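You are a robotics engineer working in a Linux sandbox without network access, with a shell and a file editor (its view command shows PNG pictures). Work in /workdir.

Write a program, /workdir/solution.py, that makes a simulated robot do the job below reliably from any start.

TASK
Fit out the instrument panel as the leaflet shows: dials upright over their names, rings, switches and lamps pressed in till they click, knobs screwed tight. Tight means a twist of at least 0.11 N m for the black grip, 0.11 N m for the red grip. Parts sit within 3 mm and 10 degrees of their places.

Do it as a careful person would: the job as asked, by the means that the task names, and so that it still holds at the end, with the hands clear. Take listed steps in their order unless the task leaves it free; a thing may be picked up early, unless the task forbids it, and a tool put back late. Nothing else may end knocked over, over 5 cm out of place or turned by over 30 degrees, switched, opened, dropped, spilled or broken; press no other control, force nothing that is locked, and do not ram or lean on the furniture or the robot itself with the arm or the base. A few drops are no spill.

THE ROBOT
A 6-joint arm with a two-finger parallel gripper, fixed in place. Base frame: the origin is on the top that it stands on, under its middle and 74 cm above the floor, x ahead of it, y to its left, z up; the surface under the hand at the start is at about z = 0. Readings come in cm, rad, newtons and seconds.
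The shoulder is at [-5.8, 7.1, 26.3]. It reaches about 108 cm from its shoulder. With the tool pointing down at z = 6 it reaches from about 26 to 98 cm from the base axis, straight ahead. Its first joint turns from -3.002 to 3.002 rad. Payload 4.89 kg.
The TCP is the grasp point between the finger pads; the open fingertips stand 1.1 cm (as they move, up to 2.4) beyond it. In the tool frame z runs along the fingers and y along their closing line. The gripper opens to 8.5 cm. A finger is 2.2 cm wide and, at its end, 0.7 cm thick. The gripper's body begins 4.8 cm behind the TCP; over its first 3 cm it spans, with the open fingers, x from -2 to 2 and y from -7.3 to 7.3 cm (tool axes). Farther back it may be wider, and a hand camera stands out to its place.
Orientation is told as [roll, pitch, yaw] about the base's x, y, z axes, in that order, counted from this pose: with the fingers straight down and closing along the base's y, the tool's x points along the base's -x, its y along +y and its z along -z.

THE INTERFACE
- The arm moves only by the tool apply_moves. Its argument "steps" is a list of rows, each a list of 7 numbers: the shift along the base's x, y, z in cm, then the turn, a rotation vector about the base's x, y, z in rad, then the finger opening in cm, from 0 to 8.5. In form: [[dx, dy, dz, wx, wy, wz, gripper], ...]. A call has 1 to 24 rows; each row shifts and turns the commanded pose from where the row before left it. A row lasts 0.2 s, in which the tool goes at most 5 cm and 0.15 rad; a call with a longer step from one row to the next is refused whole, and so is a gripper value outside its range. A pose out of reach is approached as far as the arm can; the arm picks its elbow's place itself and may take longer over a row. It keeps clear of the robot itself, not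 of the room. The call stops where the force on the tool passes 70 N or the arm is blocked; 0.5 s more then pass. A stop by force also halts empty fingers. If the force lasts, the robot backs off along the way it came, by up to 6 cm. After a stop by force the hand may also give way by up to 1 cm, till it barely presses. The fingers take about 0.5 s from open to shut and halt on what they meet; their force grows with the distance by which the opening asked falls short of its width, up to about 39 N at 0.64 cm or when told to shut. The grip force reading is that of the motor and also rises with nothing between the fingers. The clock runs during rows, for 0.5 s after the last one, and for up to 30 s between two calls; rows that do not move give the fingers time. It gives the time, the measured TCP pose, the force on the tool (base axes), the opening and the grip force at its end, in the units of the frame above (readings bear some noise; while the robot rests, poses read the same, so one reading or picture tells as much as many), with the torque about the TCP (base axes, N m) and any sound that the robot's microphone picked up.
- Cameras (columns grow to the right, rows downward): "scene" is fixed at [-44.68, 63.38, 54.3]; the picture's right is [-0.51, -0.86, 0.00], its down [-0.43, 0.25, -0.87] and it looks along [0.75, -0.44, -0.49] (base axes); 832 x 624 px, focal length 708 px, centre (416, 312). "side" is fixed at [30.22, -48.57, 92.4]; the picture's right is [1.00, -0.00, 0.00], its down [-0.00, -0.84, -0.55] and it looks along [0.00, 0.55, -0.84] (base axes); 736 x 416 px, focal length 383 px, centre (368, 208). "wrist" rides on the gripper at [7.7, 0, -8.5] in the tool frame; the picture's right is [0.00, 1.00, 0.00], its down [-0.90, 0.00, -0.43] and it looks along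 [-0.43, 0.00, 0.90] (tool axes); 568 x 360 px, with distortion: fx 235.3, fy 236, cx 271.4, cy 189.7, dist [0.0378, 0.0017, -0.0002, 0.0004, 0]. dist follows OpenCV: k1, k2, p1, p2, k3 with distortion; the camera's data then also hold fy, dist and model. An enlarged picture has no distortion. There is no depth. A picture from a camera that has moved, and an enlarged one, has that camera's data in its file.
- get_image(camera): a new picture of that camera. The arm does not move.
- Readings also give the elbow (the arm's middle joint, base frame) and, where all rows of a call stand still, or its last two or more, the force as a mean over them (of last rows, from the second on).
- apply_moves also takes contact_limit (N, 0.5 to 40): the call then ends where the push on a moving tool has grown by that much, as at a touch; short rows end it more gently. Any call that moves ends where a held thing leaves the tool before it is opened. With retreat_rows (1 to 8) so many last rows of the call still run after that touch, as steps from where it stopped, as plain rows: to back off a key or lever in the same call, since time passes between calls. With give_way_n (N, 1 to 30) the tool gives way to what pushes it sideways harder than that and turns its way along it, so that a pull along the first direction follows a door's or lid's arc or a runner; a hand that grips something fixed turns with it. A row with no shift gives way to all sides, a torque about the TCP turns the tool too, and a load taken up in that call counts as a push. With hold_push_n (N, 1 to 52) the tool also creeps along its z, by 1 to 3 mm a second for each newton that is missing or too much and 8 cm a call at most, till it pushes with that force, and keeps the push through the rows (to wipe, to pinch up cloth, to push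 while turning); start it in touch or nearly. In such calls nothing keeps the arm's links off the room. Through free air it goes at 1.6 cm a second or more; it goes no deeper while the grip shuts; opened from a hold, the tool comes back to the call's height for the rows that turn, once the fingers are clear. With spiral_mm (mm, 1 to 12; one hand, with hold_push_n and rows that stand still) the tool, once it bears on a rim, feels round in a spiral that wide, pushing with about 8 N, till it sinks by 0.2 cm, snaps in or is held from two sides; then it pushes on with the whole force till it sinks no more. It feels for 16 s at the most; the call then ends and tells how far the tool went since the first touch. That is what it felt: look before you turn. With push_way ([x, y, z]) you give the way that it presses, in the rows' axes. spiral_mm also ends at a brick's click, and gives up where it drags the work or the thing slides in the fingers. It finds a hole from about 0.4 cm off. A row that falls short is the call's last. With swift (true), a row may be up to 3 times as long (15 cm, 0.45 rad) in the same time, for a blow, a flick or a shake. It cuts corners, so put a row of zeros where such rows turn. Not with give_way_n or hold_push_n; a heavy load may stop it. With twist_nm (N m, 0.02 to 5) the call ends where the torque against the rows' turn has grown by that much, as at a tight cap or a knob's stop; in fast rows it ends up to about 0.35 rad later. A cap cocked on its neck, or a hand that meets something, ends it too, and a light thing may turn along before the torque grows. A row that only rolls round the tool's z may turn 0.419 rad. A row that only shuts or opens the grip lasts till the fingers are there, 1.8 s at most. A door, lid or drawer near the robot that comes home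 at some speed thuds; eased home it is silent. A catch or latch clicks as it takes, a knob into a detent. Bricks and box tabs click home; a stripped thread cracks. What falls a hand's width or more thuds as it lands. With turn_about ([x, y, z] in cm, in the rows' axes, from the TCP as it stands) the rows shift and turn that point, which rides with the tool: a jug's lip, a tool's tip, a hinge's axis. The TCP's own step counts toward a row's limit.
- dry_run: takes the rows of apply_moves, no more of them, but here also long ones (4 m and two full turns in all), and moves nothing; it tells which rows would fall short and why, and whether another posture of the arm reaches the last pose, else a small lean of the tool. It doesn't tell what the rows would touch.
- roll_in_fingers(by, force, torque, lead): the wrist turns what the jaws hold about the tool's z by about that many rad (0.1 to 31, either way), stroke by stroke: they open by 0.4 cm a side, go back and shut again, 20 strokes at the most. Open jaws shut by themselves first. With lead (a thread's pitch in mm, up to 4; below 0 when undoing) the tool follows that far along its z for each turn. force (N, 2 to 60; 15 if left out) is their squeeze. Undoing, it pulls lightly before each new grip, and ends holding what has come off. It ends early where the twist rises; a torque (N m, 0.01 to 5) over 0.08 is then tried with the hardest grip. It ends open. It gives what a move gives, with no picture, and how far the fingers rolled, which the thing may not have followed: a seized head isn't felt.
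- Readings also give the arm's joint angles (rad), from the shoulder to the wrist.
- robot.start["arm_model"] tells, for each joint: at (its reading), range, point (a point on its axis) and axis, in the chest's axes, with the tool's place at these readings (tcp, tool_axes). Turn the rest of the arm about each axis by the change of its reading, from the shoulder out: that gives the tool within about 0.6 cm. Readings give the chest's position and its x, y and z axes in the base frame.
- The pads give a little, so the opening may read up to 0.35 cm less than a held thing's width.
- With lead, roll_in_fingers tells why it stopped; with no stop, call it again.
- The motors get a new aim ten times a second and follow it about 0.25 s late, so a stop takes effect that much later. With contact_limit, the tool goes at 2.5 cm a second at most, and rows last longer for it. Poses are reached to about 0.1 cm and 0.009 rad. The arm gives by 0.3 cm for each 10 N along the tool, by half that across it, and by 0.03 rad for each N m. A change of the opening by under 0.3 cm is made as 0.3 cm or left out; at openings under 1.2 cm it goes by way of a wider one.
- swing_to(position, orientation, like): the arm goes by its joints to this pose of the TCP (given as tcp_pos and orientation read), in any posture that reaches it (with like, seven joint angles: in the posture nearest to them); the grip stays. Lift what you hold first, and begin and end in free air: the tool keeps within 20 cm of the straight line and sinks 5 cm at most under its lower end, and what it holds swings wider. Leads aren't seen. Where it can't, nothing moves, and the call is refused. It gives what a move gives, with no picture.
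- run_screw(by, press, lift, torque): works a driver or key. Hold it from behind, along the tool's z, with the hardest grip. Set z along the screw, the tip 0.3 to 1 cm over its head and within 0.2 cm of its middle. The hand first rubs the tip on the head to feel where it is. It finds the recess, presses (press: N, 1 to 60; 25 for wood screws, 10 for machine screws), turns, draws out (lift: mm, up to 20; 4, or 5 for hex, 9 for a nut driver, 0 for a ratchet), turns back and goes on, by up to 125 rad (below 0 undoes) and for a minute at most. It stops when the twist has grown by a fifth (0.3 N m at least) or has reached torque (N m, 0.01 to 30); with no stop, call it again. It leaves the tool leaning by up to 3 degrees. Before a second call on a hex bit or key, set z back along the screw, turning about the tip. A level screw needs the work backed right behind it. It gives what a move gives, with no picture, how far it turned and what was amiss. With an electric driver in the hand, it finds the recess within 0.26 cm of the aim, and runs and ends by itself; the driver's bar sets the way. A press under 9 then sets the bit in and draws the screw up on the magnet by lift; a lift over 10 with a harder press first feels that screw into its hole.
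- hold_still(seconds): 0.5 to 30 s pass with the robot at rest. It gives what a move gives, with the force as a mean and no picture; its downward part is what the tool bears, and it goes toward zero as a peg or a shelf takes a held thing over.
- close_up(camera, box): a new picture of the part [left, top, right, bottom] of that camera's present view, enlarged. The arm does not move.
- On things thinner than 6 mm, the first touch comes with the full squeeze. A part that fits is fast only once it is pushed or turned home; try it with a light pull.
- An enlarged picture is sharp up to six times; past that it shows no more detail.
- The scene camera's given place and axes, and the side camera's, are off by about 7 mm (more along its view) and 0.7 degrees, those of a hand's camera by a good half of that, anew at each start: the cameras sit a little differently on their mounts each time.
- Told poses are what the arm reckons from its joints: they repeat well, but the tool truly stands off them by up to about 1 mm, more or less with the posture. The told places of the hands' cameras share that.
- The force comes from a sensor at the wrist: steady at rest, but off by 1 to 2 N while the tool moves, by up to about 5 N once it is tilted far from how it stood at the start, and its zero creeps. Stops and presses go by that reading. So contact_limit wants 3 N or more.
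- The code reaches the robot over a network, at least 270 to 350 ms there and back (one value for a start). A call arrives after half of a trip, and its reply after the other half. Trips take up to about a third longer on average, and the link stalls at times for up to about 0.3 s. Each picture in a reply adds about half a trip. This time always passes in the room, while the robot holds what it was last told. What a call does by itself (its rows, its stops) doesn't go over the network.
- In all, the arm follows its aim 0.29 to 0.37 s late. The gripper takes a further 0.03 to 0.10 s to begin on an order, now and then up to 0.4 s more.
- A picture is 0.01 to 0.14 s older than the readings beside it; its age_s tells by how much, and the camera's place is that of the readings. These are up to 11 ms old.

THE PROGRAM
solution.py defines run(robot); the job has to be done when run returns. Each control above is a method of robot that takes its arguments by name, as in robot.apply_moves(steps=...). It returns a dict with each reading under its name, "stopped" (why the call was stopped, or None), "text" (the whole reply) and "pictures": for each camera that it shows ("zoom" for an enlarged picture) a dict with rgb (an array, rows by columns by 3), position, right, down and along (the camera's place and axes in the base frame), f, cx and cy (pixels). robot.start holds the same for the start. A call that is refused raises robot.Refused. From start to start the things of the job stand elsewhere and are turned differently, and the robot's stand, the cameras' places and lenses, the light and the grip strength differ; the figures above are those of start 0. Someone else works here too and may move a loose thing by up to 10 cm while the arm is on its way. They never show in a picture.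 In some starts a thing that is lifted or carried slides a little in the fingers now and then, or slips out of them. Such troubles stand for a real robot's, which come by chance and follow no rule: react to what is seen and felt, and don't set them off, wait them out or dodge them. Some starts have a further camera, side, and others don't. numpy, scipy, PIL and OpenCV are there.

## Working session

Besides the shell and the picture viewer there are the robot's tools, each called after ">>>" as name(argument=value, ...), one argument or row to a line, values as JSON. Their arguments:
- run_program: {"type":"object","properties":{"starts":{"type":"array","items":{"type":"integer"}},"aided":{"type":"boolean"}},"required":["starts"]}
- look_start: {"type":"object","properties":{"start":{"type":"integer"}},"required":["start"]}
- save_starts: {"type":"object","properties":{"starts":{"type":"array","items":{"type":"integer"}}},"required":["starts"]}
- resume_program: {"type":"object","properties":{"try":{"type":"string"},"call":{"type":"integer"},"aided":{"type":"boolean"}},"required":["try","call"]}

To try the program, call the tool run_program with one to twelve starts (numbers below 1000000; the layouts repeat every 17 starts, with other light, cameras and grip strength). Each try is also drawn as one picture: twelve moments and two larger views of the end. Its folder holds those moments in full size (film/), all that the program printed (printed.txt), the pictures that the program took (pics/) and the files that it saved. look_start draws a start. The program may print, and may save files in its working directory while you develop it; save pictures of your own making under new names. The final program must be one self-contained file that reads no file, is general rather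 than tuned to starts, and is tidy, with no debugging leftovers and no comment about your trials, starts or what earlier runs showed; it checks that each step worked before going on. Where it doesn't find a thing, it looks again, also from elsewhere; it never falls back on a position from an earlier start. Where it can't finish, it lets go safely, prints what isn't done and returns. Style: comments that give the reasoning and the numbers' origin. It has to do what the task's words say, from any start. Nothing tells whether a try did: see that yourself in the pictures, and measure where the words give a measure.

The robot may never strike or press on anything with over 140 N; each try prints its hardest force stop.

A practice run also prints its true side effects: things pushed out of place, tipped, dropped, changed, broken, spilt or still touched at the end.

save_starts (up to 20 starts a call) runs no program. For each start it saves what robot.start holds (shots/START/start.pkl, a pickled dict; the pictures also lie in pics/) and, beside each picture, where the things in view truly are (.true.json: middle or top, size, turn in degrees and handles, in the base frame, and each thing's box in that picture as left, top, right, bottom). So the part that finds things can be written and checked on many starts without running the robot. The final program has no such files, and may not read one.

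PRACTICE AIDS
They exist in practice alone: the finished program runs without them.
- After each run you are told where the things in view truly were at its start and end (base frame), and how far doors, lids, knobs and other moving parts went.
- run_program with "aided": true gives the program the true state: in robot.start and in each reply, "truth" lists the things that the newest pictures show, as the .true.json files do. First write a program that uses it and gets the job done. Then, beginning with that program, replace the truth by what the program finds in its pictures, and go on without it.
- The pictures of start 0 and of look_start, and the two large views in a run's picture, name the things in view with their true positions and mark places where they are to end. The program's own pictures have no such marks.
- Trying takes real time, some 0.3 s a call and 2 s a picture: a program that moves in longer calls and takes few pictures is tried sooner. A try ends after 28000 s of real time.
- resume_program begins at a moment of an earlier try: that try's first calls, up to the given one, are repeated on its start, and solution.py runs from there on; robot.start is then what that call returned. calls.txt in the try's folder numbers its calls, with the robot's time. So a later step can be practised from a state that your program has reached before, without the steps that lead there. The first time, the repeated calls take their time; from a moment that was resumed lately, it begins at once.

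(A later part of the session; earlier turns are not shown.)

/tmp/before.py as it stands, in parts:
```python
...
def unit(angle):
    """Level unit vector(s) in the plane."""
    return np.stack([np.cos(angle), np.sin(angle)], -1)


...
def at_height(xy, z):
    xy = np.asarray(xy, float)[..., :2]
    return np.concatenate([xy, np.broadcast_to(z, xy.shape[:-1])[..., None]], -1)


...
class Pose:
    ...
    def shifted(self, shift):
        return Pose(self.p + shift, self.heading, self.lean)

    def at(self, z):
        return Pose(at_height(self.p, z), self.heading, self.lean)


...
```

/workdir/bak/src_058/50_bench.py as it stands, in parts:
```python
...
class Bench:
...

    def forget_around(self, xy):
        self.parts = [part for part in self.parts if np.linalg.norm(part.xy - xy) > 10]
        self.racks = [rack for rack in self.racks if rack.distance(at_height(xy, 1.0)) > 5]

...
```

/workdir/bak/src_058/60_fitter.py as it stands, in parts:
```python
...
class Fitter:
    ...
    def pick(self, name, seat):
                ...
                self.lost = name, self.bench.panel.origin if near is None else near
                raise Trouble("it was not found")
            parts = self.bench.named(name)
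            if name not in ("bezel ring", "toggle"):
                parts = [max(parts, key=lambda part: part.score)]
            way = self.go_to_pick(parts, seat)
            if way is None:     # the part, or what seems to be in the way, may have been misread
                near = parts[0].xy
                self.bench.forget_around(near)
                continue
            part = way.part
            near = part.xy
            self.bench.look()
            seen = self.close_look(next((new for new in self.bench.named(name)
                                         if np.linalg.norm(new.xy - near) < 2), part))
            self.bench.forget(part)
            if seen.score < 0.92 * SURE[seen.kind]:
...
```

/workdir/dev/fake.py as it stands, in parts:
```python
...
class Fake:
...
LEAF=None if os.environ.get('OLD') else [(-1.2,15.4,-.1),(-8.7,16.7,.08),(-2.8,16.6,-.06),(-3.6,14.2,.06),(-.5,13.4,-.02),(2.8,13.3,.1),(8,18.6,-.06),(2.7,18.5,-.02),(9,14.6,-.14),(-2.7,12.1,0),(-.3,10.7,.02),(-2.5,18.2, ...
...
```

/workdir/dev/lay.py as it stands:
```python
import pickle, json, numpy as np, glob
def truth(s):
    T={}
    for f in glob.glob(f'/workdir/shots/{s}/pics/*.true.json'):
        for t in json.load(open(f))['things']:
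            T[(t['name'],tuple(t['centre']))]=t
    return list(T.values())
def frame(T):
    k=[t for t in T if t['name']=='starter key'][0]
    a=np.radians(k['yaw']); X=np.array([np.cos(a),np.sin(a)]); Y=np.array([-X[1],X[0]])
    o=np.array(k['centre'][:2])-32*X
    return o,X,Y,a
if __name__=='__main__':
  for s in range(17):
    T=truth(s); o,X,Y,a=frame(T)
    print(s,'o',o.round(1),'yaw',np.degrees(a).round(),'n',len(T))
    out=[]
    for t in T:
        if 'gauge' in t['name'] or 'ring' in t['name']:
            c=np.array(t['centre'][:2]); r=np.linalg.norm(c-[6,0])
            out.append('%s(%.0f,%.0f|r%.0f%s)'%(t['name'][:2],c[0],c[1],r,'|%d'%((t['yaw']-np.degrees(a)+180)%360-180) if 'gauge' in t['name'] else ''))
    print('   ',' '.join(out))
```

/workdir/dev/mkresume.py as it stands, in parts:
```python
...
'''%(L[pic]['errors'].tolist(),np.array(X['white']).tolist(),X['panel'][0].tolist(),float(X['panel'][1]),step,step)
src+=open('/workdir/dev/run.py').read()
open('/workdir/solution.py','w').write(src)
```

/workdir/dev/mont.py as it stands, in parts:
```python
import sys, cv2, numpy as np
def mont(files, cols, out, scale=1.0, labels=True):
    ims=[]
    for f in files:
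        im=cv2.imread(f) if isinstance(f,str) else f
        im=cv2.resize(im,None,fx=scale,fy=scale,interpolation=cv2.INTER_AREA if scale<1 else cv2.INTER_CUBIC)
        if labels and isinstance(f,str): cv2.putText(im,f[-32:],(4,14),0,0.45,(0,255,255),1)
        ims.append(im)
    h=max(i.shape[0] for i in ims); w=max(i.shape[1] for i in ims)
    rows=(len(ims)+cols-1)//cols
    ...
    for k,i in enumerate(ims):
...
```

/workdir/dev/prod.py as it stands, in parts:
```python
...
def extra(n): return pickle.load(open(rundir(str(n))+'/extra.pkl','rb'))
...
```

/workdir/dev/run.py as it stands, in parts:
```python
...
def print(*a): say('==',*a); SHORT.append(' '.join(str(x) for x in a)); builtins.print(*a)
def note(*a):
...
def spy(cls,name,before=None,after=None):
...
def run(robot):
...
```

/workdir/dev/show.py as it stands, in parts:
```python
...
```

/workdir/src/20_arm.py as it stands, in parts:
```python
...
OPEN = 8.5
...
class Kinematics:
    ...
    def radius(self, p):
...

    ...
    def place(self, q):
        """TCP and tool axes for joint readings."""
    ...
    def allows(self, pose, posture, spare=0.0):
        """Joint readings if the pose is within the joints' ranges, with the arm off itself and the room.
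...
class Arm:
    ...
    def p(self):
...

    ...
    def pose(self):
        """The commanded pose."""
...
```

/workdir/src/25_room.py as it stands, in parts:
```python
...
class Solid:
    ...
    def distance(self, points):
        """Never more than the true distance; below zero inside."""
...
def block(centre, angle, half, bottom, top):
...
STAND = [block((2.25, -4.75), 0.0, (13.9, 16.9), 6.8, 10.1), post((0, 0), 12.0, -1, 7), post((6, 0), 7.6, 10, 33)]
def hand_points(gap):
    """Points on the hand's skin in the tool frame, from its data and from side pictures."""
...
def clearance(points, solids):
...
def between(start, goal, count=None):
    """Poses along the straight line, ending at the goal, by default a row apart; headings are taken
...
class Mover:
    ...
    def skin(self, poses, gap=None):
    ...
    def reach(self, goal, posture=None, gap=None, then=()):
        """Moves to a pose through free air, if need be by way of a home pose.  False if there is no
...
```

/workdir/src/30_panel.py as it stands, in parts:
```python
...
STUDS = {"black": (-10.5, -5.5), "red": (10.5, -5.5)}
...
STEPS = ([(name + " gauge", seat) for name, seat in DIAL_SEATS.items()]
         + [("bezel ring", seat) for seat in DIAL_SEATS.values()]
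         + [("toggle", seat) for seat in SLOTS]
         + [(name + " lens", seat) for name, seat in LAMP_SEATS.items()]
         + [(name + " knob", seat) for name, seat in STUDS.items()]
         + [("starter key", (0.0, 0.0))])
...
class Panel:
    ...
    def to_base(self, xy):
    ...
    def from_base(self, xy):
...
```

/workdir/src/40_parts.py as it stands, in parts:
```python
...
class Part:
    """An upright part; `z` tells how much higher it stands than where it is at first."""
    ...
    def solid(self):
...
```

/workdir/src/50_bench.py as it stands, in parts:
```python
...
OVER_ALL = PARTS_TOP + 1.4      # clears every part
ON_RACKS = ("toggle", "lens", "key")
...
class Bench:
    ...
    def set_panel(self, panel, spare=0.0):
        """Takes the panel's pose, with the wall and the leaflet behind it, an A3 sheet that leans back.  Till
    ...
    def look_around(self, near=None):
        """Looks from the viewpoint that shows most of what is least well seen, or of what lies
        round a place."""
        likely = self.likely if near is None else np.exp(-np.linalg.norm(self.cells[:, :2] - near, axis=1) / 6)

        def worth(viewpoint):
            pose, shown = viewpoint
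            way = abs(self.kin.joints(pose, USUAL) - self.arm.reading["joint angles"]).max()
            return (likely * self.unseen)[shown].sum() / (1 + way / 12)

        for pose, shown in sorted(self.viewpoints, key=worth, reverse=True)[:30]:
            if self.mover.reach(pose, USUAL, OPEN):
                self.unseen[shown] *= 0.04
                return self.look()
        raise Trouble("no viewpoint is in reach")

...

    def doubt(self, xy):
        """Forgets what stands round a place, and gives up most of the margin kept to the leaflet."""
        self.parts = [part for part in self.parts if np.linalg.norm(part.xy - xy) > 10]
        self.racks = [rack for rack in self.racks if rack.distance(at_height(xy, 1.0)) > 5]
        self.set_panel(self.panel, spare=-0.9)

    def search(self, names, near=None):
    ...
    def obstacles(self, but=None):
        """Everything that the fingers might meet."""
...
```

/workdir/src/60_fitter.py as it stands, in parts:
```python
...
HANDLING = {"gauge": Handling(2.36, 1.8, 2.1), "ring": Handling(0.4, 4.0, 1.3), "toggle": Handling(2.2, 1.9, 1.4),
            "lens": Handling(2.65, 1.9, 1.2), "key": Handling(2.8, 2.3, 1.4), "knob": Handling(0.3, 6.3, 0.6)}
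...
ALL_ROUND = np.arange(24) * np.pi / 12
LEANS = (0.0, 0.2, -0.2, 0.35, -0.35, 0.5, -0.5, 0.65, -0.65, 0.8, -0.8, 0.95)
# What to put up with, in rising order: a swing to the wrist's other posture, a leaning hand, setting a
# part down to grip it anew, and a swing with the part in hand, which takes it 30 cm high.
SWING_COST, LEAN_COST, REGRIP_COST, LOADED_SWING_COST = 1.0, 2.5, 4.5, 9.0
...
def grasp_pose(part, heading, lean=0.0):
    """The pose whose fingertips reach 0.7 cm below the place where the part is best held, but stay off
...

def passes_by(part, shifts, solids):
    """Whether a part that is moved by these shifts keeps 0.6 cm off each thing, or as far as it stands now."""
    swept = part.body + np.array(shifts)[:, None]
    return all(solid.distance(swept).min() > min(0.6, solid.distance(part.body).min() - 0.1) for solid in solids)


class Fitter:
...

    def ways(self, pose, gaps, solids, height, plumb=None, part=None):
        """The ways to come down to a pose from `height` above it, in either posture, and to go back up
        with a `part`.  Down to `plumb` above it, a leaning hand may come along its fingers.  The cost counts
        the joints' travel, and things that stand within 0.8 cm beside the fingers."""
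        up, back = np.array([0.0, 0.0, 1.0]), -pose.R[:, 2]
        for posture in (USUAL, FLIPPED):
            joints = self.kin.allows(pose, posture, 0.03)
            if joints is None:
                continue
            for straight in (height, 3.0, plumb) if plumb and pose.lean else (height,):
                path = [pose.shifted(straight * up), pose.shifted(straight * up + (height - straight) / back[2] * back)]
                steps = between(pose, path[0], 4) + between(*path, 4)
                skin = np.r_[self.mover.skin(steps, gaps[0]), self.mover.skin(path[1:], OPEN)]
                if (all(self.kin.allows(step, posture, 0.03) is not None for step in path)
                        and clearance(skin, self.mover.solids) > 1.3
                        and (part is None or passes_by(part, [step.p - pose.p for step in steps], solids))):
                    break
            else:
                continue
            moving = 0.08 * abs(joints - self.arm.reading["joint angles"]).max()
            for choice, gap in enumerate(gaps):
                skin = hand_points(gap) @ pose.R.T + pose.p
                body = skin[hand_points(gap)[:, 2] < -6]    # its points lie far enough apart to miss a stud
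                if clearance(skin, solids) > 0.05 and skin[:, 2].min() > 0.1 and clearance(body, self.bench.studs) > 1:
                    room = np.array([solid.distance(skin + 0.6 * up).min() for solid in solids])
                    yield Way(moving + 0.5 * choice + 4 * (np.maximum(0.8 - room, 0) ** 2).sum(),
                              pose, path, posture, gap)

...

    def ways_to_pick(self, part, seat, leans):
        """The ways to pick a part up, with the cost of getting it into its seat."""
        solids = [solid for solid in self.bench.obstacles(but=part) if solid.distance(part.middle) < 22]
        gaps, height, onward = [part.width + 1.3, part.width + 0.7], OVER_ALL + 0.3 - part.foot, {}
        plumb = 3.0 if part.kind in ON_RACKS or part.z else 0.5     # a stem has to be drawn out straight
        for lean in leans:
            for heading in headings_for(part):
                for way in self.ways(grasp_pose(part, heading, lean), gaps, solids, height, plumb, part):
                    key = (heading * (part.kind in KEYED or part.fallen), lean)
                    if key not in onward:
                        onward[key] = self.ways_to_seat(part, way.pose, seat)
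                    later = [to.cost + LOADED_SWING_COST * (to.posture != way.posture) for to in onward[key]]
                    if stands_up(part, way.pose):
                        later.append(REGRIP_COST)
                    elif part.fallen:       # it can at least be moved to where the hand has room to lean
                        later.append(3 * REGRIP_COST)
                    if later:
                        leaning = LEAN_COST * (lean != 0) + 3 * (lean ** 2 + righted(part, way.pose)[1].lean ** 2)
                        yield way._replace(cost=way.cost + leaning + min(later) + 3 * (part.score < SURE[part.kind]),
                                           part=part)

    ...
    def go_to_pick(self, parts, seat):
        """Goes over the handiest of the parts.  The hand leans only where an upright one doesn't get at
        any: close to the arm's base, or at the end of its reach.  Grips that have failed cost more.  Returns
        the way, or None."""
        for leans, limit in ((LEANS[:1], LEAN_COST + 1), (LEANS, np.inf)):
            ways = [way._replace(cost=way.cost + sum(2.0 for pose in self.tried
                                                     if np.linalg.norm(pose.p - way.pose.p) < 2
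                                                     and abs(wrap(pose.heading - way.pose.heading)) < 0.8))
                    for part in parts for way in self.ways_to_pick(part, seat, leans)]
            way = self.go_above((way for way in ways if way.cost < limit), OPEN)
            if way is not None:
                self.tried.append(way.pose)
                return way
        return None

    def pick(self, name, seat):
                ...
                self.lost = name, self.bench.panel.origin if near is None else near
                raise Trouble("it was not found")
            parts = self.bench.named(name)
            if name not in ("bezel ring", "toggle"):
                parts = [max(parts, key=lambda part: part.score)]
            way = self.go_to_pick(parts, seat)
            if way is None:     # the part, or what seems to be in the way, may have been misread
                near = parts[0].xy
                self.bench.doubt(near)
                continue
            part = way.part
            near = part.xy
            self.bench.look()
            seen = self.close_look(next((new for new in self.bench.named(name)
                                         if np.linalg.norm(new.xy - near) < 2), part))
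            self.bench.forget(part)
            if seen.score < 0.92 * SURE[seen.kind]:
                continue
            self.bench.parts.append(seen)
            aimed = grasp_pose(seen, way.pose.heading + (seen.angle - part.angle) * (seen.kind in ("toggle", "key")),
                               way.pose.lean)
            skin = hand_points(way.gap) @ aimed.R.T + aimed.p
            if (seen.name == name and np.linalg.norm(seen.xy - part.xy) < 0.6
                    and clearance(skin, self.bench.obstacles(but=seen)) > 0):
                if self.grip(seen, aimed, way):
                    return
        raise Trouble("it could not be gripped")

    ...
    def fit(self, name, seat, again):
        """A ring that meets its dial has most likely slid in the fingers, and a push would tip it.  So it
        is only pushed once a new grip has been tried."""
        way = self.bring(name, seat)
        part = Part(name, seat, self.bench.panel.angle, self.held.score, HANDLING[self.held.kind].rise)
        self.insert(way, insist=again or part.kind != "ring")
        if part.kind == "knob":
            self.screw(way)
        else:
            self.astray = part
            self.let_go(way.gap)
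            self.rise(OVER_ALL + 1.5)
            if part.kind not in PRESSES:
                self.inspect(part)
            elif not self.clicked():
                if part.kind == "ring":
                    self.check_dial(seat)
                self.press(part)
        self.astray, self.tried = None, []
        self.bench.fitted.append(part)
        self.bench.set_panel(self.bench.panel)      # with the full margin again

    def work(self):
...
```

View /workdir/dev/m1.png

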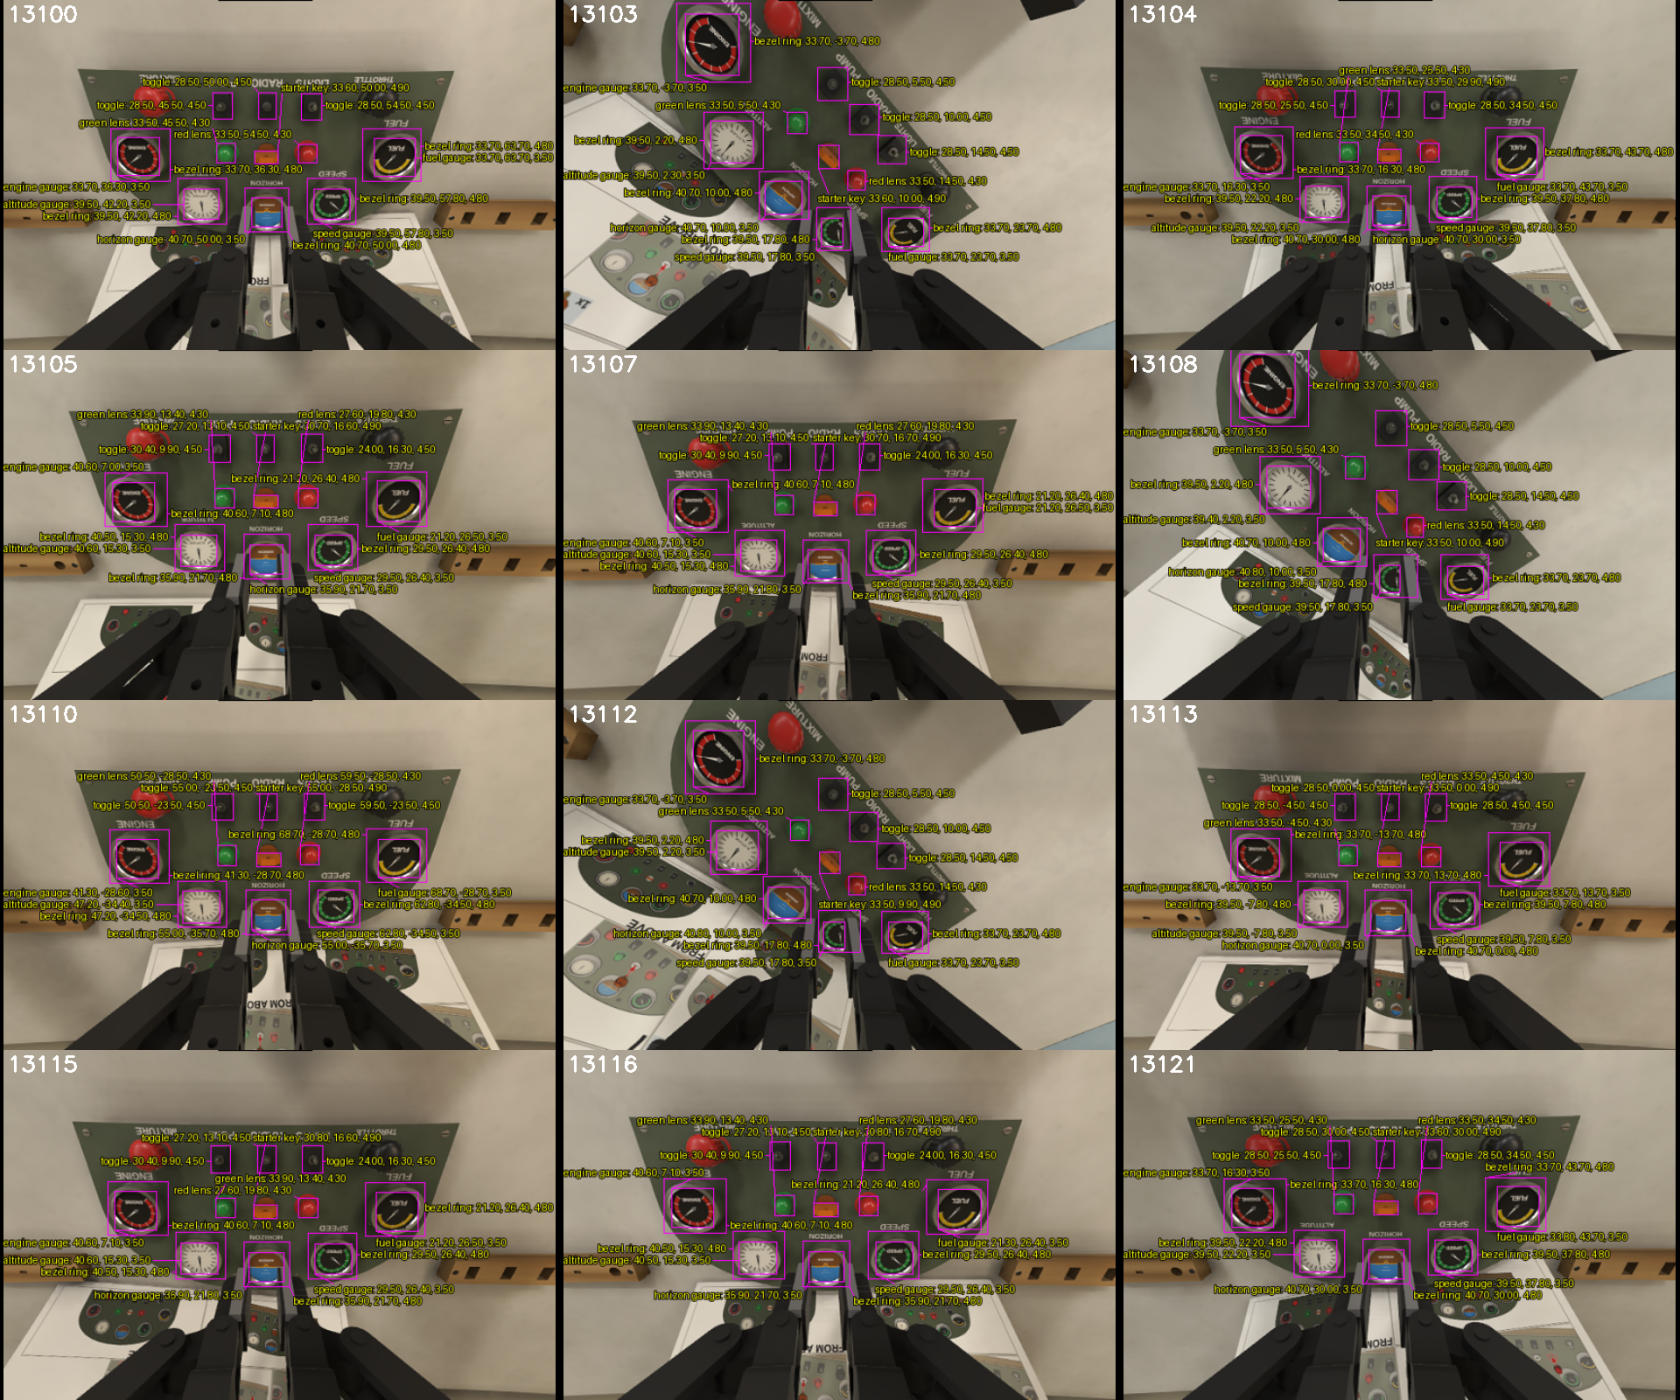

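```bash
cd /workdir && grep -n -A26 "#327" runs/064_start13113/short.txt | head -40; for d in runs/*; do s=${d##*start}; if [ $((s%17)) = 6 ] && [ -f $d/short.txt ]; then echo $d $(grep -A3 "^bezel" $d/short.txt | grep -h "grip\|no way" | tail -2); fi; done 2>/dev/null; grep -n -A45 "^== bezel ring.*#327" runs/064_start13113/trace.txt | cut -c1-130
```

```text
58:bezel ring 583.0 1 #327
59-  !! no way [ 16.7 -12.4]
60-  !! no way [ 17.  -12.2]
61-  !! no way [ 17.  -12.6]
62-  !! fit it could not be gripped
63-bezel ring 608.1 1 #348
64-  !! no way [ 16.7 -12.2]
65-  swing True 
66-  seen bezel ring [ 0.01 -0.01] 0.0 0.52
67-  grip True lean 0.5 posture -1 gap 5.52
68-  in 0.13 [-0.08 -0.04]  
69-  check engine gauge [0. 0.] -0.5 0.96
70-  pressed 24
71-toggle 698.1 -1 #399
72-  seen toggle [0.04 0.02] 0.0 0.68
73-  grip True lean 0.0 posture -1 gap 1.68
74-  in 0.14 [ 0.07 -0.04]  
75-  pressed 24
76-toggle 748.5 -1 #426
77-  seen toggle [ 0.04 -0.  ] 0.0 0.69
78-  grip True lean 0.0 posture -1 gap 1.68
79-  in 0.12 [ 0.   -0.02]  
80-  pressed 24
81-toggle 803.0 -1 #457
82-  seen toggle [0.02 0.  ] 0.0 0.71
83-  grip True lean 0.0 posture -1 gap 1.68
84-  in 0.13 [ 0.01 -0.  ]  
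runs/014_start1009 in hand score 0.41 0.33 at grip [-0. 0.06] slid [-0.02 -0.02] turn -120.0 in hand score 0.51 0.49 at grip [-0.42 0. ] slid [0.06 0.04] turn -30.0
runs/017_start2012 grip True lean 0.0 posture -1 gap 5.51 grip True lean 0.65 posture 1 gap 5.51
runs/030_start5021 grip True lean 0.0 posture -1 gap 5.4 grip True lean 0.65 posture 1 gap 5.52
runs/032_start6007 grip True lean 0.0 posture -1 gap 5.48 grip True lean 0.65 posture 1 gap 5.51
runs/035_start7010 grip True lean 0.0 posture -1 gap 5.47 grip True lean 0.65 posture 1 gap 5.52
runs/046_start10206 grip True lean 0.0 posture -1 gap 5.45 grip True lean 0.5 posture -1 gap 5.52
runs/051_start11022 grip True lean 0.0 posture -1 gap 5.52 grip True lean 0.5 posture -1 gap 5.52
runs/052_start11022
runs/054_start12008
runs/055_start12025
runs/064_start13113 !! no way [ 17. -12.6] !! no way [ 16.7 -12.2]
341:== bezel ring 583.0 1 #327
342-==   !! no way [ 16.7 -12.4]
343-#329 apply g/follow t 587.3 p [23.45, -19.94, 23.02] o [-0.002, 0.003, -3.14] F [0.1, 0.8, -0.7] T [-0.12, 0.05, 0.01] gap 8.5
344-   [pic 44 look]
345-==   !! no way [ 17.  -12.2]
346-#332 apply g/follow t 590.7 p [23.46, -19.95, 23.02] o [0.0, 0.003, -3.14] F [0.2, 0.6, -0.5] T [-0.09, 0.06, 0.01] gap 8.53 0
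347-   [pic 45 look]
348-==   !! no way [ 17.  -12.6]
349-#335 apply g/follow t 594.2 p [23.46, -19.95, 23.02] o [0.0, 0.003, -3.14] F [0.27, 0.68, -0.55] T [-0.1, 0.07, 0.01] gap 8.53
350-   [pic 46 look]
351-#338 apply g/follow t 597.7 p [23.46, -19.95, 23.02] o [0.0, 0.003, -3.14] F [0.25, 0.66, -0.54] T [-0.13, 0.04, 0.01] gap 8.5
352-   [pic 47 look]
353-#341 apply g/follow t 601.1 p [23.46, -19.95, 23.02] o [0.0, 0.003, -3.14] F [0.26, 0.62, -0.54] T [-0.1, 0.06, 0.01] gap 8.53
354-   [pic 48 look]
355-#344 apply g/follow t 604.6 p [23.46, -19.95, 23.02] o [0.0, 0.003, -3.14] F [0.26, 0.59, -0.49] T [-0.1, 0.08, 0.01] gap 8.53
356-   [pic 49 look]
357-#347 apply g/follow t 608.1 p [23.46, -19.95, 23.02] o [0.0, 0.003, -3.14] F [0.29, 0.58, -0.47] T [-0.1, 0.07, 0.01] gap 8.53
358-   [pic 50 look]
359-==   !! fit it could not be gripped
360-== bezel ring 608.1 1 #348
361-#350 apply g/follow t 612.6 p [33.61, -19.95, 23.01] o [-0.004, -0.001, -2.354] F [-0.8, 0.1, -0.4] T [-0.02, -0.08, 0.02] gap
362-   [pic 51 look]
363-==   !! no way [ 16.7 -12.2]
364-#353 apply g/follow t 616.4 p [33.59, -19.95, 23.01] o [-0.004, -0.001, -2.356] F [-0.8, 0.3, -0.6] T [-0.05, -0.07, 0.02] gap
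365-   [pic 52 look]
366-#356 apply g/follow t 620.1 p [33.59, -19.95, 23.01] o [-0.004, -0.001, -2.356] F [-0.78, 0.25, -0.42] T [-0.07, -0.07, 0.01] 
367-   [pic 53 look]
368-#359 apply g/follow t 624.0 p [33.59, -19.95, 23.01] o [-0.004, -0.001, -2.356] F [-0.79, 0.22, -0.38] T [-0.03, -0.05, 0.01] 
369-   [pic 54 look]
370-#362 apply g/follow t 627.8 p [33.59, -19.95, 23.01] o [-0.004, -0.001, -2.356] F [-0.76, 0.22, -0.36] T [-0.04, -0.1, 0.01] g
371-   [pic 55 look]
372-#365 apply g/follow t 636.0 p [38.36, -2.19, 19.37] o [0.0, 0.005, 0.778] F [-0.1, -0.2, -0.2] T [0.02, -0.02, 0.03] gap 8.53 
373-#366 apply g/follow t 637.8 p [38.91, 0.01, 18.92] o [0.002, -0.002, 1.173] F [0.2, -0.1, -0.5] T [0.0, 0.05, 0.03] gap 8.53 0
374-#367 swing hop/swing t 640.1 p [39.35, 22.67, 29.37] o [1.265, 0.529, -0.103] F [-2.8, -0.5, -7.2] T [0.92, -0.09, -0.38] gap 
375-#368 swing hop/swing t 642.6 p [55.64, 15.41, 29.37] o [-1.259, 0.561, 2.425] F [0.6, 0.8, -7.9] T [0.65, -0.78, -0.08] gap 8.
376-#369 swing hop/swing t 644.9 p [39.01, -0.03, 18.95] o [-0.002, -0.003, 1.173] F [0.2, 0.3, -0.5] T [-0.04, 0.07, 0.0] gap 8.5
377-==   swing True 
378-#372 apply g/follow t 648.8 p [22.21, -12.5, 11.93] o [0.0, 0.5, 0.002] F [-1.3, -0.2, 0.4] T [-0.02, -0.19, 0.04] gap 8.53 0.
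379-   [pic 56 look]
380-   [pic 57 close_look]
381-==   seen bezel ring [ 0.01 -0.01] 0.0 0.52
382-#375 apply g/grip t 651.6 p [21.91, -12.23, 11.93] o [0.0, 0.5, 0.003] F [-1.01, -0.45, 0.37] T [0.04, -0.18, 0.02] gap 6.84 0
383-#376 apply g/grip t 657.4 p [19.03, -12.27, 6.85] o [0.0, 0.5, 0.003] F [-0.8, 0.0, 0.6] T [-0.04, -0.18, 0.05] gap 6.84 0.0 {
384-#377 apply g/grip t 662.5 p [16.93, -12.26, 2.78] o [0.0, 0.5, 0.003] F [-1.4, -0.2, 0.7] T [-0.02, -0.24, 0.03] gap 6.84 0.0 
385-#378 apply g/settle t 663.9 p [17.04, -12.28, 2.57] o [0.0, 0.5, 0.003] F [-1.2, -0.4, 0.8] T [-0.01, -0.22, 0.04] gap 6.84 0.
386-#379 apply g/jaws t 665.7 p [17.04, -12.29, 2.59] o [0.0, 0.5, 0.003] F [-0.89, -0.63, 1.2] T [0.02, -0.19, 0.03] gap 5.52 37.
```

```bash
cd /workdir/dev && cat > corner.py <<'E'
from fake import *
import fake
n=6
R=Fake(n); F=Fitter(R); B=F.bench; o,a=extra('64:13113')['panel']; P=Panel(o,a); B.set_panel(P)
B.fitted=[Part(nm,P.to_base(xy),P.angle,1.0,HANDLING[nm.split()[-1]].rise) for nm,xy in STEPS[:9]]
pb=fake.passes_by
G=F.ways.__func__.__globals__
for mode in ('new','old'):
  G['passes_by']=pb if mode=='new' else (lambda *a:True)
  for xy in [(16.7,-12.4),(17,-12.2),(17,-12.6),(16.8,-12.3),(16.5,-12.3),(17.3,-12.3),(17.2,-5.2),(17.4,-5.6),(18,-12)]:
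    part=Part('bezel ring',xy,0,.5); B.parts=[part]
    ws=sorted(F.ways_to_pick(part,P.to_base(STEPS[9][1]),LEANS),key=lambda w:w.cost)
    print(mode,xy,len(ws),[(round(float(w.cost),1),round(w.pose.heading,2),w.pose.lean,w.posture,round(float(w.back[0].p[2]-w.pose.p[2]),1)) for w in ws[:8:2]])
E
python3 corner.py; python3 show.py 64:13113 3 560 44 51 56
```

```text
new (16.7, -12.4) 0 []
new (17, -12.2) 0 []
new (17, -12.6) 0 []
new (16.8, -12.3) 0 []
new (16.5, -12.3) 0 []
new (17.3, -12.3) 4 [(4.5, 0.0, 0.5, -1, 0.5), (6.4, 6.02, 0.8, 1, 0.5)]
new (17.2, -5.2) 8 [(4.5, 3.14, -0.5, -1, 0.5), (5.5, 0.0, 0.65, -1, 0.5), (6.4, 0.0, 0.8, 1, 0.5), (6.9, 0.0, 0.8, 1, 0.5)]
new (17.4, -5.6) 8 [(4.5, 3.14, -0.5, -1, 0.5), (5.5, 0.0, 0.65, -1, 0.5), (6.4, 0.0, 0.8, 1, 0.5), (6.9, 0.0, 0.8, 1, 0.5)]
new (18, -12) 6 [(3.7, 0.0, 0.35, -1, 0.5), (5.1, 6.02, 0.65, 1, 0.5), (5.6, 6.02, 0.65, 1, 0.5)]
old (16.7, -12.4) 0 []
old (17, -12.2) 0 []
old (17, -12.6) 0 []
old (16.8, -12.3) 0 []
old (16.5, -12.3) 0 []
old (17.3, -12.3) 4 [(4.5, 0.0, 0.5, -1, 0.5), (6.4, 6.02, 0.8, 1, 0.5)]
old (17.2, -5.2) 8 [(4.5, 3.14, -0.5, -1, 0.5), (5.5, 0.0, 0.65, -1, 0.5), (6.4, 0.0, 0.8, 1, 0.5), (6.9, 0.0, 0.8, 1, 0.5)]
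old (17.4, -5.6) 8 [(4.5, 3.14, -0.5, -1, 0.5), (5.5, 0.0, 0.65, -1, 0.5), (6.4, 0.0, 0.8, 1, 0.5), (6.9, 0.0, 0.8, 1, 0.5)]
old (18, -12) 6 [(3.7, 0.0, 0.35, -1, 0.5), (5.1, 6.02, 0.65, 1, 0.5), (5.6, 6.02, 0.65, 1, 0.5)]
```

View /workdir/dev/m1.png

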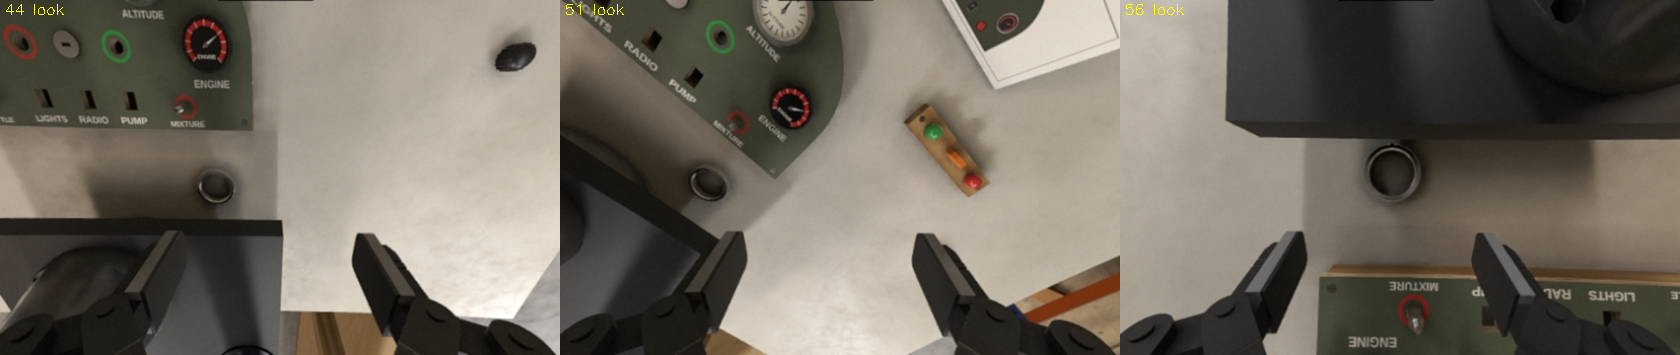

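```bash
cd /workdir/dev && cat > corner2.py <<'E'
from fake import *
n=6
R=Fake(n); F=Fitter(R); B=F.bench; o,a=extra('64:13113')['panel']; P=Panel(o,a); B.set_panel(P)
B.fitted=[Part(nm,P.to_base(xy),P.angle,1.0,HANDLING[nm.split()[-1]].rise) for nm,xy in STEPS[:9]]
part=Part('bezel ring',(16.8,-12.3),0,.5); B.parts=[part]
print('studs',P.to_base(list(STUDS.values())))
for lean in LEANS:
  for h in ALL_ROUND:
    pose=grasp_pose(part,h,lean); back=-pose.R[:,2]; up=np.array([0,0,1.]); height=OVER_ALL+.3
    path=[pose.shifted(.5*up),pose.shifted(.5*up+(height-.5)/back[2]*back)]; steps=between(pose,path[0],4)+between(*path,4)
    al=[''.join('1' if F.kin.allows(p,po,.03) is not None else '0' for p in [pose]+path) for po in (1,-1)]
    g=part.width+1.3; sk=hand_points(g)@pose.R.T+pose.p; body=sk[hand_points(g)[:,2]<-6]
    c=[clearance(F.mover.skin(steps,g),STAND),clearance(F.mover.skin(path[1:],OPEN),STAND),clearance(sk,[B.board]),clearance(body,B.studs),clearance(sk,[p.solid for p in B.fitted]),sk[:,2].min()]
    if c[0]>0.5 and c[2]>-.3: print(lean,round(h,2),al,np.round(c,2),passes_by(part,[s.p-pose.p for s in steps],STAND))
E
python3 corner2.py
```

```text
studs [[ 28.00515351  10.48940655]
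 [ 28.02228997 -10.51058645]]
0.35 0.0 ['000', '111'] [0.61 2.66 4.82 2.48 5.66 0.68] False
-0.35 3.14 ['000', '111'] [0.61 2.66 3.53 0.58 2.99 0.68] False
0.5 0.0 ['001', '111'] [1.16 4.28 3.61 1.57 4.5  0.66] False
-0.5 3.14 ['001', '111'] [1.16 4.28 1.84 0.3  2.04 0.66] False
0.65 0.0 ['111', '111'] [1.6  6.24 2.23 0.79 3.53 0.64] True
-0.65 3.14 ['111', '111'] [ 1.6   6.24  0.03 -0.19 -0.06  0.64] True
0.8 0.0 ['111', '000'] [ 1.91  8.76  0.73 -0.04  2.07  0.61] True
0.8 0.26 ['111', '111'] [0.92 7.2  0.73 0.33 2.28 0.61] True
0.8 6.02 ['111', '000'] [0.92 7.2  0.73 1.35 2.07 0.61] True
```

```bash
cd /workdir && python3 - <<'E'
s=open('src/50_bench.py').read()
s=s.replace("""    def doubt(self, xy):
        \"\"\"Forgets what stands round a place, and gives up most of the margin kept to the leaflet.\"\"\"
""","""    def forget_around(self, xy):
""").replace("        self.set_panel(self.panel, spare=-0.9)\n","")
s=s.replace("""        \"\"\"Looks from the viewpoint that shows most of what is least well seen, or of what lies
        round a place.\"\"\"""","""        \"\"\"Moves on to the viewpoint that shows most of what is least well seen, or of what lies
        round a place, and looks from there.\"\"\"""")
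s=s.replace("return (likely * self.unseen)[shown].sum() / (1 + way / 12)","return (likely * self.unseen)[shown].sum() / (1 + way / 12) if way > 0.05 else 0.0")
open('src/50_bench.py','w').write(s)
s=open('src/60_fitter.py').read()
s=s.replace("self.bench.doubt(near)","self.bench.forget_around(near)")
s=s.replace("        self.bench.set_panel(self.bench.panel)      # with the full margin again\n","")
s=s.replace('''def passes_by(part, shifts, solids):
    """Whether a part that is moved by these shifts keeps 0.6 cm off each thing, or as far as it stands now."""
    swept = part.body + np.array(shifts)[:, None]
    return all(solid.distance(swept).min() > min(0.6, solid.distance(part.body).min() - 0.1) for solid in solids)
''','''def passes_by(part, shifts, solids, room):
    """Whether a part that is moved by these shifts keeps `room` to each thing, or as much as it has now."""
    swept = part.body + np.array(shifts)[:, None]
    return all(solid.distance(swept).min() > min(room, solid.distance(part.body).min() - 0.1) for solid in solids)
''')
s=s.replace("def ways(self, pose, gaps, solids, height, plumb=None, part=None):","def ways(self, pose, gaps, solids, height, plumb=None, part=None, margin=MARGINS[0]):")
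s=s.replace("""                steps = between(pose, path[0], 4) + between(*path, 4)
""","""                steps = between(pose, path[0], 4) + between(*path, 6)
""")
s=s.replace("clearance(skin, self.mover.solids) > 1.3","clearance(skin, self.mover.solids) > margin")
s=s.replace("passes_by(part, [step.p - pose.p for step in steps], solids))):","passes_by(part, [at.p - pose.p for at in steps], solids, margin / 3))):")
s=s.replace("""                if clearance(skin, solids) > 0.05 and skin[:, 2].min() > 0.1 and clearance(body, self.bench.studs) > 1:
""","""                if (clearance(skin, solids) > 0.05 and skin[:, 2].min() > 0.1
                        and clearance(body, self.bench.studs) > margin - 0.3):
""")
s=s.replace("def ways_to_pick(self, part, seat, leans):","def ways_to_pick(self, part, seat, leans, margin):")
s=s.replace("gaps, solids, height, plumb, part):\n                    key","gaps, solids, height, plumb, part, margin):\n                    key")
s=s.replace("""        any: close to the arm's base, or at the end of its reach.  Grips that have failed cost more.  Returns
        the way, or None.\"\"\"
        for leans, limit in ((LEANS[:1], LEAN_COST + 1), (LEANS, np.inf)):
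""","""        any: close to the arm's base, or at the end of its reach.  Grips that have failed cost more.  Returns
        the way, or None.\"\"\"
        for leans, limit, margin in [(LEANS[:1], LEAN_COST + 1, MARGINS[0])] + [(LEANS, np.inf, m) for m in MARGINS]:
""")
s=s.replace("self.ways_to_pick(part, seat, leans)]","self.ways_to_pick(part, seat, leans, margin)]")
s=s.replace("""# What to put up with,""","""MARGINS = (1.3, 1.0, 0.6)   # the hand's room to stand and leaflet: less only for a part that is hemmed in
# What to put up with,""")
s=s.replace("""            if (seen.name == name and np.linalg.norm(seen.xy - part.xy) < 0.6
""","""            # A leaning hand is close to things, so its way bears less of a shift.
            if (seen.name == name and np.linalg.norm(seen.xy - part.xy) < (0.25 if aimed.lean else 0.6)
""")
open('src/60_fitter.py','w').write(s)
s=open('dev/run.py').read()
s=s.replace("'doubt'","'forget_around'")
s+='''spy(Fitter,'ways_to_pick',before=lambda s,part,seat,leans,margin: margin<1.3 and note('  !! margin',margin,part.xy.round(1)))
'''
open('dev/run.py','w').write(s)
s=open('dev/corner.py').read()
s=s.replace("for mode in ('new','old'):\n  G['passes_by']=pb if mode=='new' else (lambda *a:True)","for mode in MARGINS:").replace("LEANS),key","LEANS,mode),key").replace("(16.5,-12.3),","(16.5,-12.3),(16,-12.3),(15,-10),")
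open('dev/corner.py','w').write(s)
E
awk 'length>120' src/*.py; cd dev; python3 corner.py; sed -n '/    def ways(self/,/    def go_above/p' ../src/60_fitter.py
```

```text
1.3 (16.7, -12.4) 0 []
1.3 (17, -12.2) 0 []
1.3 (17, -12.6) 0 []
1.3 (16.8, -12.3) 0 []
1.3 (16.5, -12.3) 0 []
1.3 (16, -12.3) 0 []
1.3 (15, -10) 0 []
1.3 (17.3, -12.3) 4 [(4.5, 0.0, 0.5, -1, 0.5), (6.4, 6.02, 0.8, 1, 0.5)]
1.3 (17.2, -5.2) 8 [(4.5, 3.14, -0.5, -1, 0.5), (5.5, 0.0, 0.65, -1, 0.5), (6.4, 0.0, 0.8, 1, 0.5), (6.9, 0.0, 0.8, 1, 0.5)]
1.3 (17.4, -5.6) 8 [(4.5, 3.14, -0.5, -1, 0.5), (5.5, 0.0, 0.65, -1, 0.5), (6.4, 0.0, 0.8, 1, 0.5), (6.9, 0.0, 0.8, 1, 0.5)]
1.3 (18, -12) 6 [(3.7, 0.0, 0.35, -1, 0.5), (5.1, 6.02, 0.65, 1, 0.5), (5.6, 6.02, 0.65, 1, 0.5)]
1.0 (16.7, -12.4) 6 [(4.5, 0.0, 0.5, -1, 0.5), (5.1, 0.0, 0.65, 1, 0.5), (5.6, 0.0, 0.65, 1, 0.5)]
1.0 (17, -12.2) 4 [(4.5, 0.0, 0.5, -1, 0.5), (6.4, 6.02, 0.8, 1, 0.5)]
1.0 (17, -12.6) 4 [(4.5, 0.0, 0.5, -1, 0.5), (6.4, 6.02, 0.8, 1, 0.5)]
1.0 (16.8, -12.3) 6 [(4.5, 0.0, 0.5, -1, 0.5), (5.1, 0.0, 0.65, 1, 0.5), (5.6, 0.0, 0.65, 1, 0.5)]
1.0 (16.5, -12.3) 6 [(4.5, 0.0, 0.5, -1, 0.5), (5.1, 0.0, 0.65, 1, 0.5), (5.6, 0.0, 0.65, 1, 0.5)]
1.0 (16, -12.3) 2 [(5.5, 0.0, 0.65, -1, 0.5)]
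1.0 (15, -10) 0 []
1.0 (17.3, -12.3) 8 [(3.7, 0.0, 0.35, -1, 0.5), (4.5, 0.0, 0.5, -1, 0.5), (5.0, 0.0, 0.5, -1, 0.5), (6.4, 6.02, 0.8, 1, 0.5)]
1.0 (17.2, -5.2) 10 [(3.7, 3.14, -0.35, -1, 0.5), (4.5, 3.14, -0.5, -1, 0.5), (5.5, 0.0, 0.65, -1, 0.5), (6.4, 0.0, 0.8, 1, 0.5)]
1.0 (17.4, -5.6) 12 [(3.7, 3.14, -0.35, -1, 0.5), (4.5, 0.0, 0.5, -1, 0.5), (5.0, 0.0, 0.5, -1, 0.5), (5.5, 0.0, 0.65, -1, 0.5)]
1.0 (18, -12) 10 [(3.7, 0.0, 0.35, -1, 0.5), (4.5, 3.14, -0.5, -1, 3.0), (5.1, 6.02, 0.65, 1, 0.5), (5.6, 6.02, 0.65, 1, 0.5)]
0.6 (16.7, -12.4) 12 [(4.5, 0.0, 0.5, -1, 0.5), (5.1, 0.0, 0.65, 1, 0.5), (5.6, 0.0, 0.65, 1, 0.5), (6.4, 6.02, 0.8, 1, 0.5)]
0.6 (17, -12.2) 18 [(3.7, 0.0, 0.35, -1, 0.5), (4.2, 0.0, 0.35, -1, 0.5), (4.5, 0.0, 0.5, -1, 0.5), (5.0, 0.0, 0.5, -1, 0.5)]
0.6 (17, -12.6) 18 [(3.7, 0.0, 0.35, -1, 0.5), (4.2, 0.0, 0.35, -1, 0.5), (4.5, 0.0, 0.5, -1, 0.5), (5.0, 0.0, 0.5, -1, 0.5)]
0.6 (16.8, -12.3) 14 [(4.5, 0.0, 0.5, -1, 0.5), (5.1, 0.0, 0.65, 1, 0.5), (5.5, 0.0, 0.65, -1, 0.5), (6.0, 3.14, -0.5, -1, 0.5)]
0.6 (16.5, -12.3) 8 [(4.5, 0.0, 0.5, -1, 0.5), (5.1, 0.0, 0.65, 1, 0.5), (5.6, 0.0, 0.65, 1, 0.5), (6.6, 6.02, 0.8, 1, 0.5)]
0.6 (16, -12.3) 2 [(5.5, 0.0, 0.65, -1, 0.5)]
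0.6 (15, -10) 2 [(6.4, 0.0, 0.8, 1, 0.5)]
0.6 (17.3, -12.3) 22 [(3.7, 0.0, 0.35, -1, 0.5), (4.2, 0.0, 0.35, -1, 0.5), (4.5, 0.0, 0.5, -1, 0.5), (5.0, 0.0, 0.5, -1, 0.5)]
0.6 (17.2, -5.2) 16 [(3.7, 3.14, -0.35, -1, 0.5), (4.5, 0.0, 0.5, -1, 0.5), (5.0, 0.0, 0.5, -1, 0.5), (5.5, 0.0, 0.65, -1, 3.0)]
0.6 (17.4, -5.6) 18 [(3.7, 3.14, -0.35, -1, 0.5), (4.5, 0.0, 0.5, -1, 3.0), (5.0, 0.0, 0.5, -1, 3.0), (5.1, 6.02, 0.65, 1, 0.5)]
0.6 (18, -12) 27 [(3.2, 0.0, 0.2, -1, 0.5), (3.7, 0.0, 0.35, -1, 3.0), (3.7, 0.0, 0.2, -1, 0.5), (4.2, 0.0, 0.35, -1, 3.0)]
    def ways(self, pose, gaps, solids, height, plumb=None, part=None, margin=MARGINS[0]):
        """The ways to come down to a pose from `height` above it, in either posture, and to go back up
        with a `part`.  Down to `plumb` above it, a leaning hand may come along its fingers.  The cost counts
        the joints' travel, and things that stand within 0.8 cm beside the fingers."""
        up, back = np.array([0.0, 0.0, 1.0]), -pose.R[:, 2]
        for posture in (USUAL, FLIPPED):
            joints = self.kin.allows(pose, posture, 0.03)
            if joints is None:
                continue
            for straight in (height, 3.0, plumb) if plumb and pose.lean else (height,):
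                path = [pose.shifted(straight * up), pose.shifted(straight * up + (height - straight) / back[2] * back)]
                steps = between(pose, path[0], 4) + between(*path, 6)
                skin = np.r_[self.mover.skin(steps, gaps[0]), self.mover.skin(path[1:], OPEN)]
                if (all(self.kin.allows(step, posture, 0.03) is not None for step in path)
                        and clearance(skin, self.mover.solids) > margin
                        and (part is None or passes_by(part, [at.p - pose.p for at in steps], solids, margin / 3))):
                    break
            else:
                continue
            moving = 0.08 * abs(joints - self.arm.reading["joint angles"]).max()
            for choice, gap in enumerate(gaps):
                skin = hand_points(gap) @ pose.R.T + pose.p
                body = skin[hand_points(gap)[:, 2] < -6]    # its points lie far enough apart to miss a stud
                if (clearance(skin, solids) > 0.05 and skin[:, 2].min() > 0.1
                        and clearance(body, self.bench.studs) > margin - 0.3):
                    room = np.array([solid.distance(skin + 0.6 * up).min() for solid in solids])
                    yield Way(moving + 0.5 * choice + 4 * (np.maximum(0.8 - room, 0) ** 2).sum(),
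                              pose, path, posture, gap)

    def go_above(self, ways, gap=None):
```

```bash
cd /workdir/dev && cat > survey.py <<'E'
from fake import *
import time
rng=np.random.default_rng(int(sys.argv[2]))
for n in map(int,sys.argv[1].split(',')):
    R=Fake(n); F=Fitter(R); B=F.bench; T=truth(n); o,X,Y,a=frame(T); P=Panel(o-10*Y,a)
    B.leaflet=Panel(P.to_base(LEAF[n][:2]),a+LEAF[n][2]); B.set_panel(P)
    allp=[Part(t['name'],t['centre'][:2],np.radians(t['yaw']),1) for t in T]+[Part('red knob',P.to_base((-41.5,8)),0,1),Part('black knob',P.to_base((40.6,9)),0,1)]
    if n==9: allp=[p for p in allp if p.name!='speed gauge']+[Part('speed gauge',(0.89,15.73),-1.5,1)]
    B.racks=[block(P.to_base((x,10)),a,(6.8,1.55),0,2) for x in (-32,32)]
    order=[]
    for nm,seat in STEPS:
        c=[p for p in allp if p.name==nm and all(p is not q for q,_ in order)]
        if c: order.append((c[0],seat))
    tot=0; res={}
    for k,(p,seat) in enumerate(order):
        if p.kind in ON_RACKS: continue
        B.fitted=[Part(q.name,P.to_base(s),a,1,HANDLING[q.kind].rise) for q,s in order[:k]]
        rest=[q for q,_ in order[k+1:] if q.kind!='ring' or p.kind!='ring']
        for _ in range(4):
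            for _ in range(50):
                xy=p.xy+rng.uniform(4,10)*unit(rng.uniform(0,7)); B.parts=rest
                q=Part(p.name,xy,p.angle+rng.normal()*.3,1)
                if clearance(at_height(xy,1.)[None],B.obstacles())>q.radius+.4 and P.from_base(xy)[1]>-33: break
            B.parts=rest+[q]; tot+=1
            m=next((m for leans,m in [(LEANS[:1],1.3)]+[(LEANS,m) for m in MARGINS] if next(F.ways_to_pick(q,P.to_base(seat),leans,m),None) is not None),None)
            res[m]=res.get(m,0)+1
            if m is None: print('  none',n,q.name,xy.round(1),P.from_base(xy).round(1),'r %.0f'%F.kin.radius(at_height(xy,0)),'gap %.1f'%(clearance(at_height(xy,1.)[None],B.obstacles(q))-q.radius))
    print(n,tot,res,flush=True)
E
export OMP_NUM_THREADS=1; timeout 570 python3 survey.py 0,1,2,3,4,5,6,7,8 1 > /tmp/a.txt 2>&1 & timeout 570 python3 survey.py 9,10,11,12,13,14,15,16 2 > /tmp/b.txt 2>&1; wait; cat /tmp/a.txt /tmp/b.txt
```

```text
0 48 {1.3: 48}
1 48 {1.3: 47, 1.0: 1}
2 48 {1.3: 48}
3 48 {1.3: 48}
4 48 {1.3: 48}
  none 5 bezel ring [ 10.2 -12.7] [ 22.7 -23.3] r 13 gap 1.4
5 48 {1.3: 47, None: 1}
6 48 {1.3: 47, 0.6: 1}
7 48 {1.3: 48}
8 48 {1.3: 47, 1.0: 1}
9 48 {1.3: 48}
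  none 10 red knob [48.3 94.1] [-44.1  14.8] r 103 gap 4.0
10 48 {1.3: 47, None: 1}
11 48 {1.3: 48}
12 48 {1.3: 48}
13 48 {1.3: 44, 0.6: 3, 1.0: 1}
14 48 {1.3: 48}
15 48 {1.3: 48}
16 48 {1.3: 48}
```

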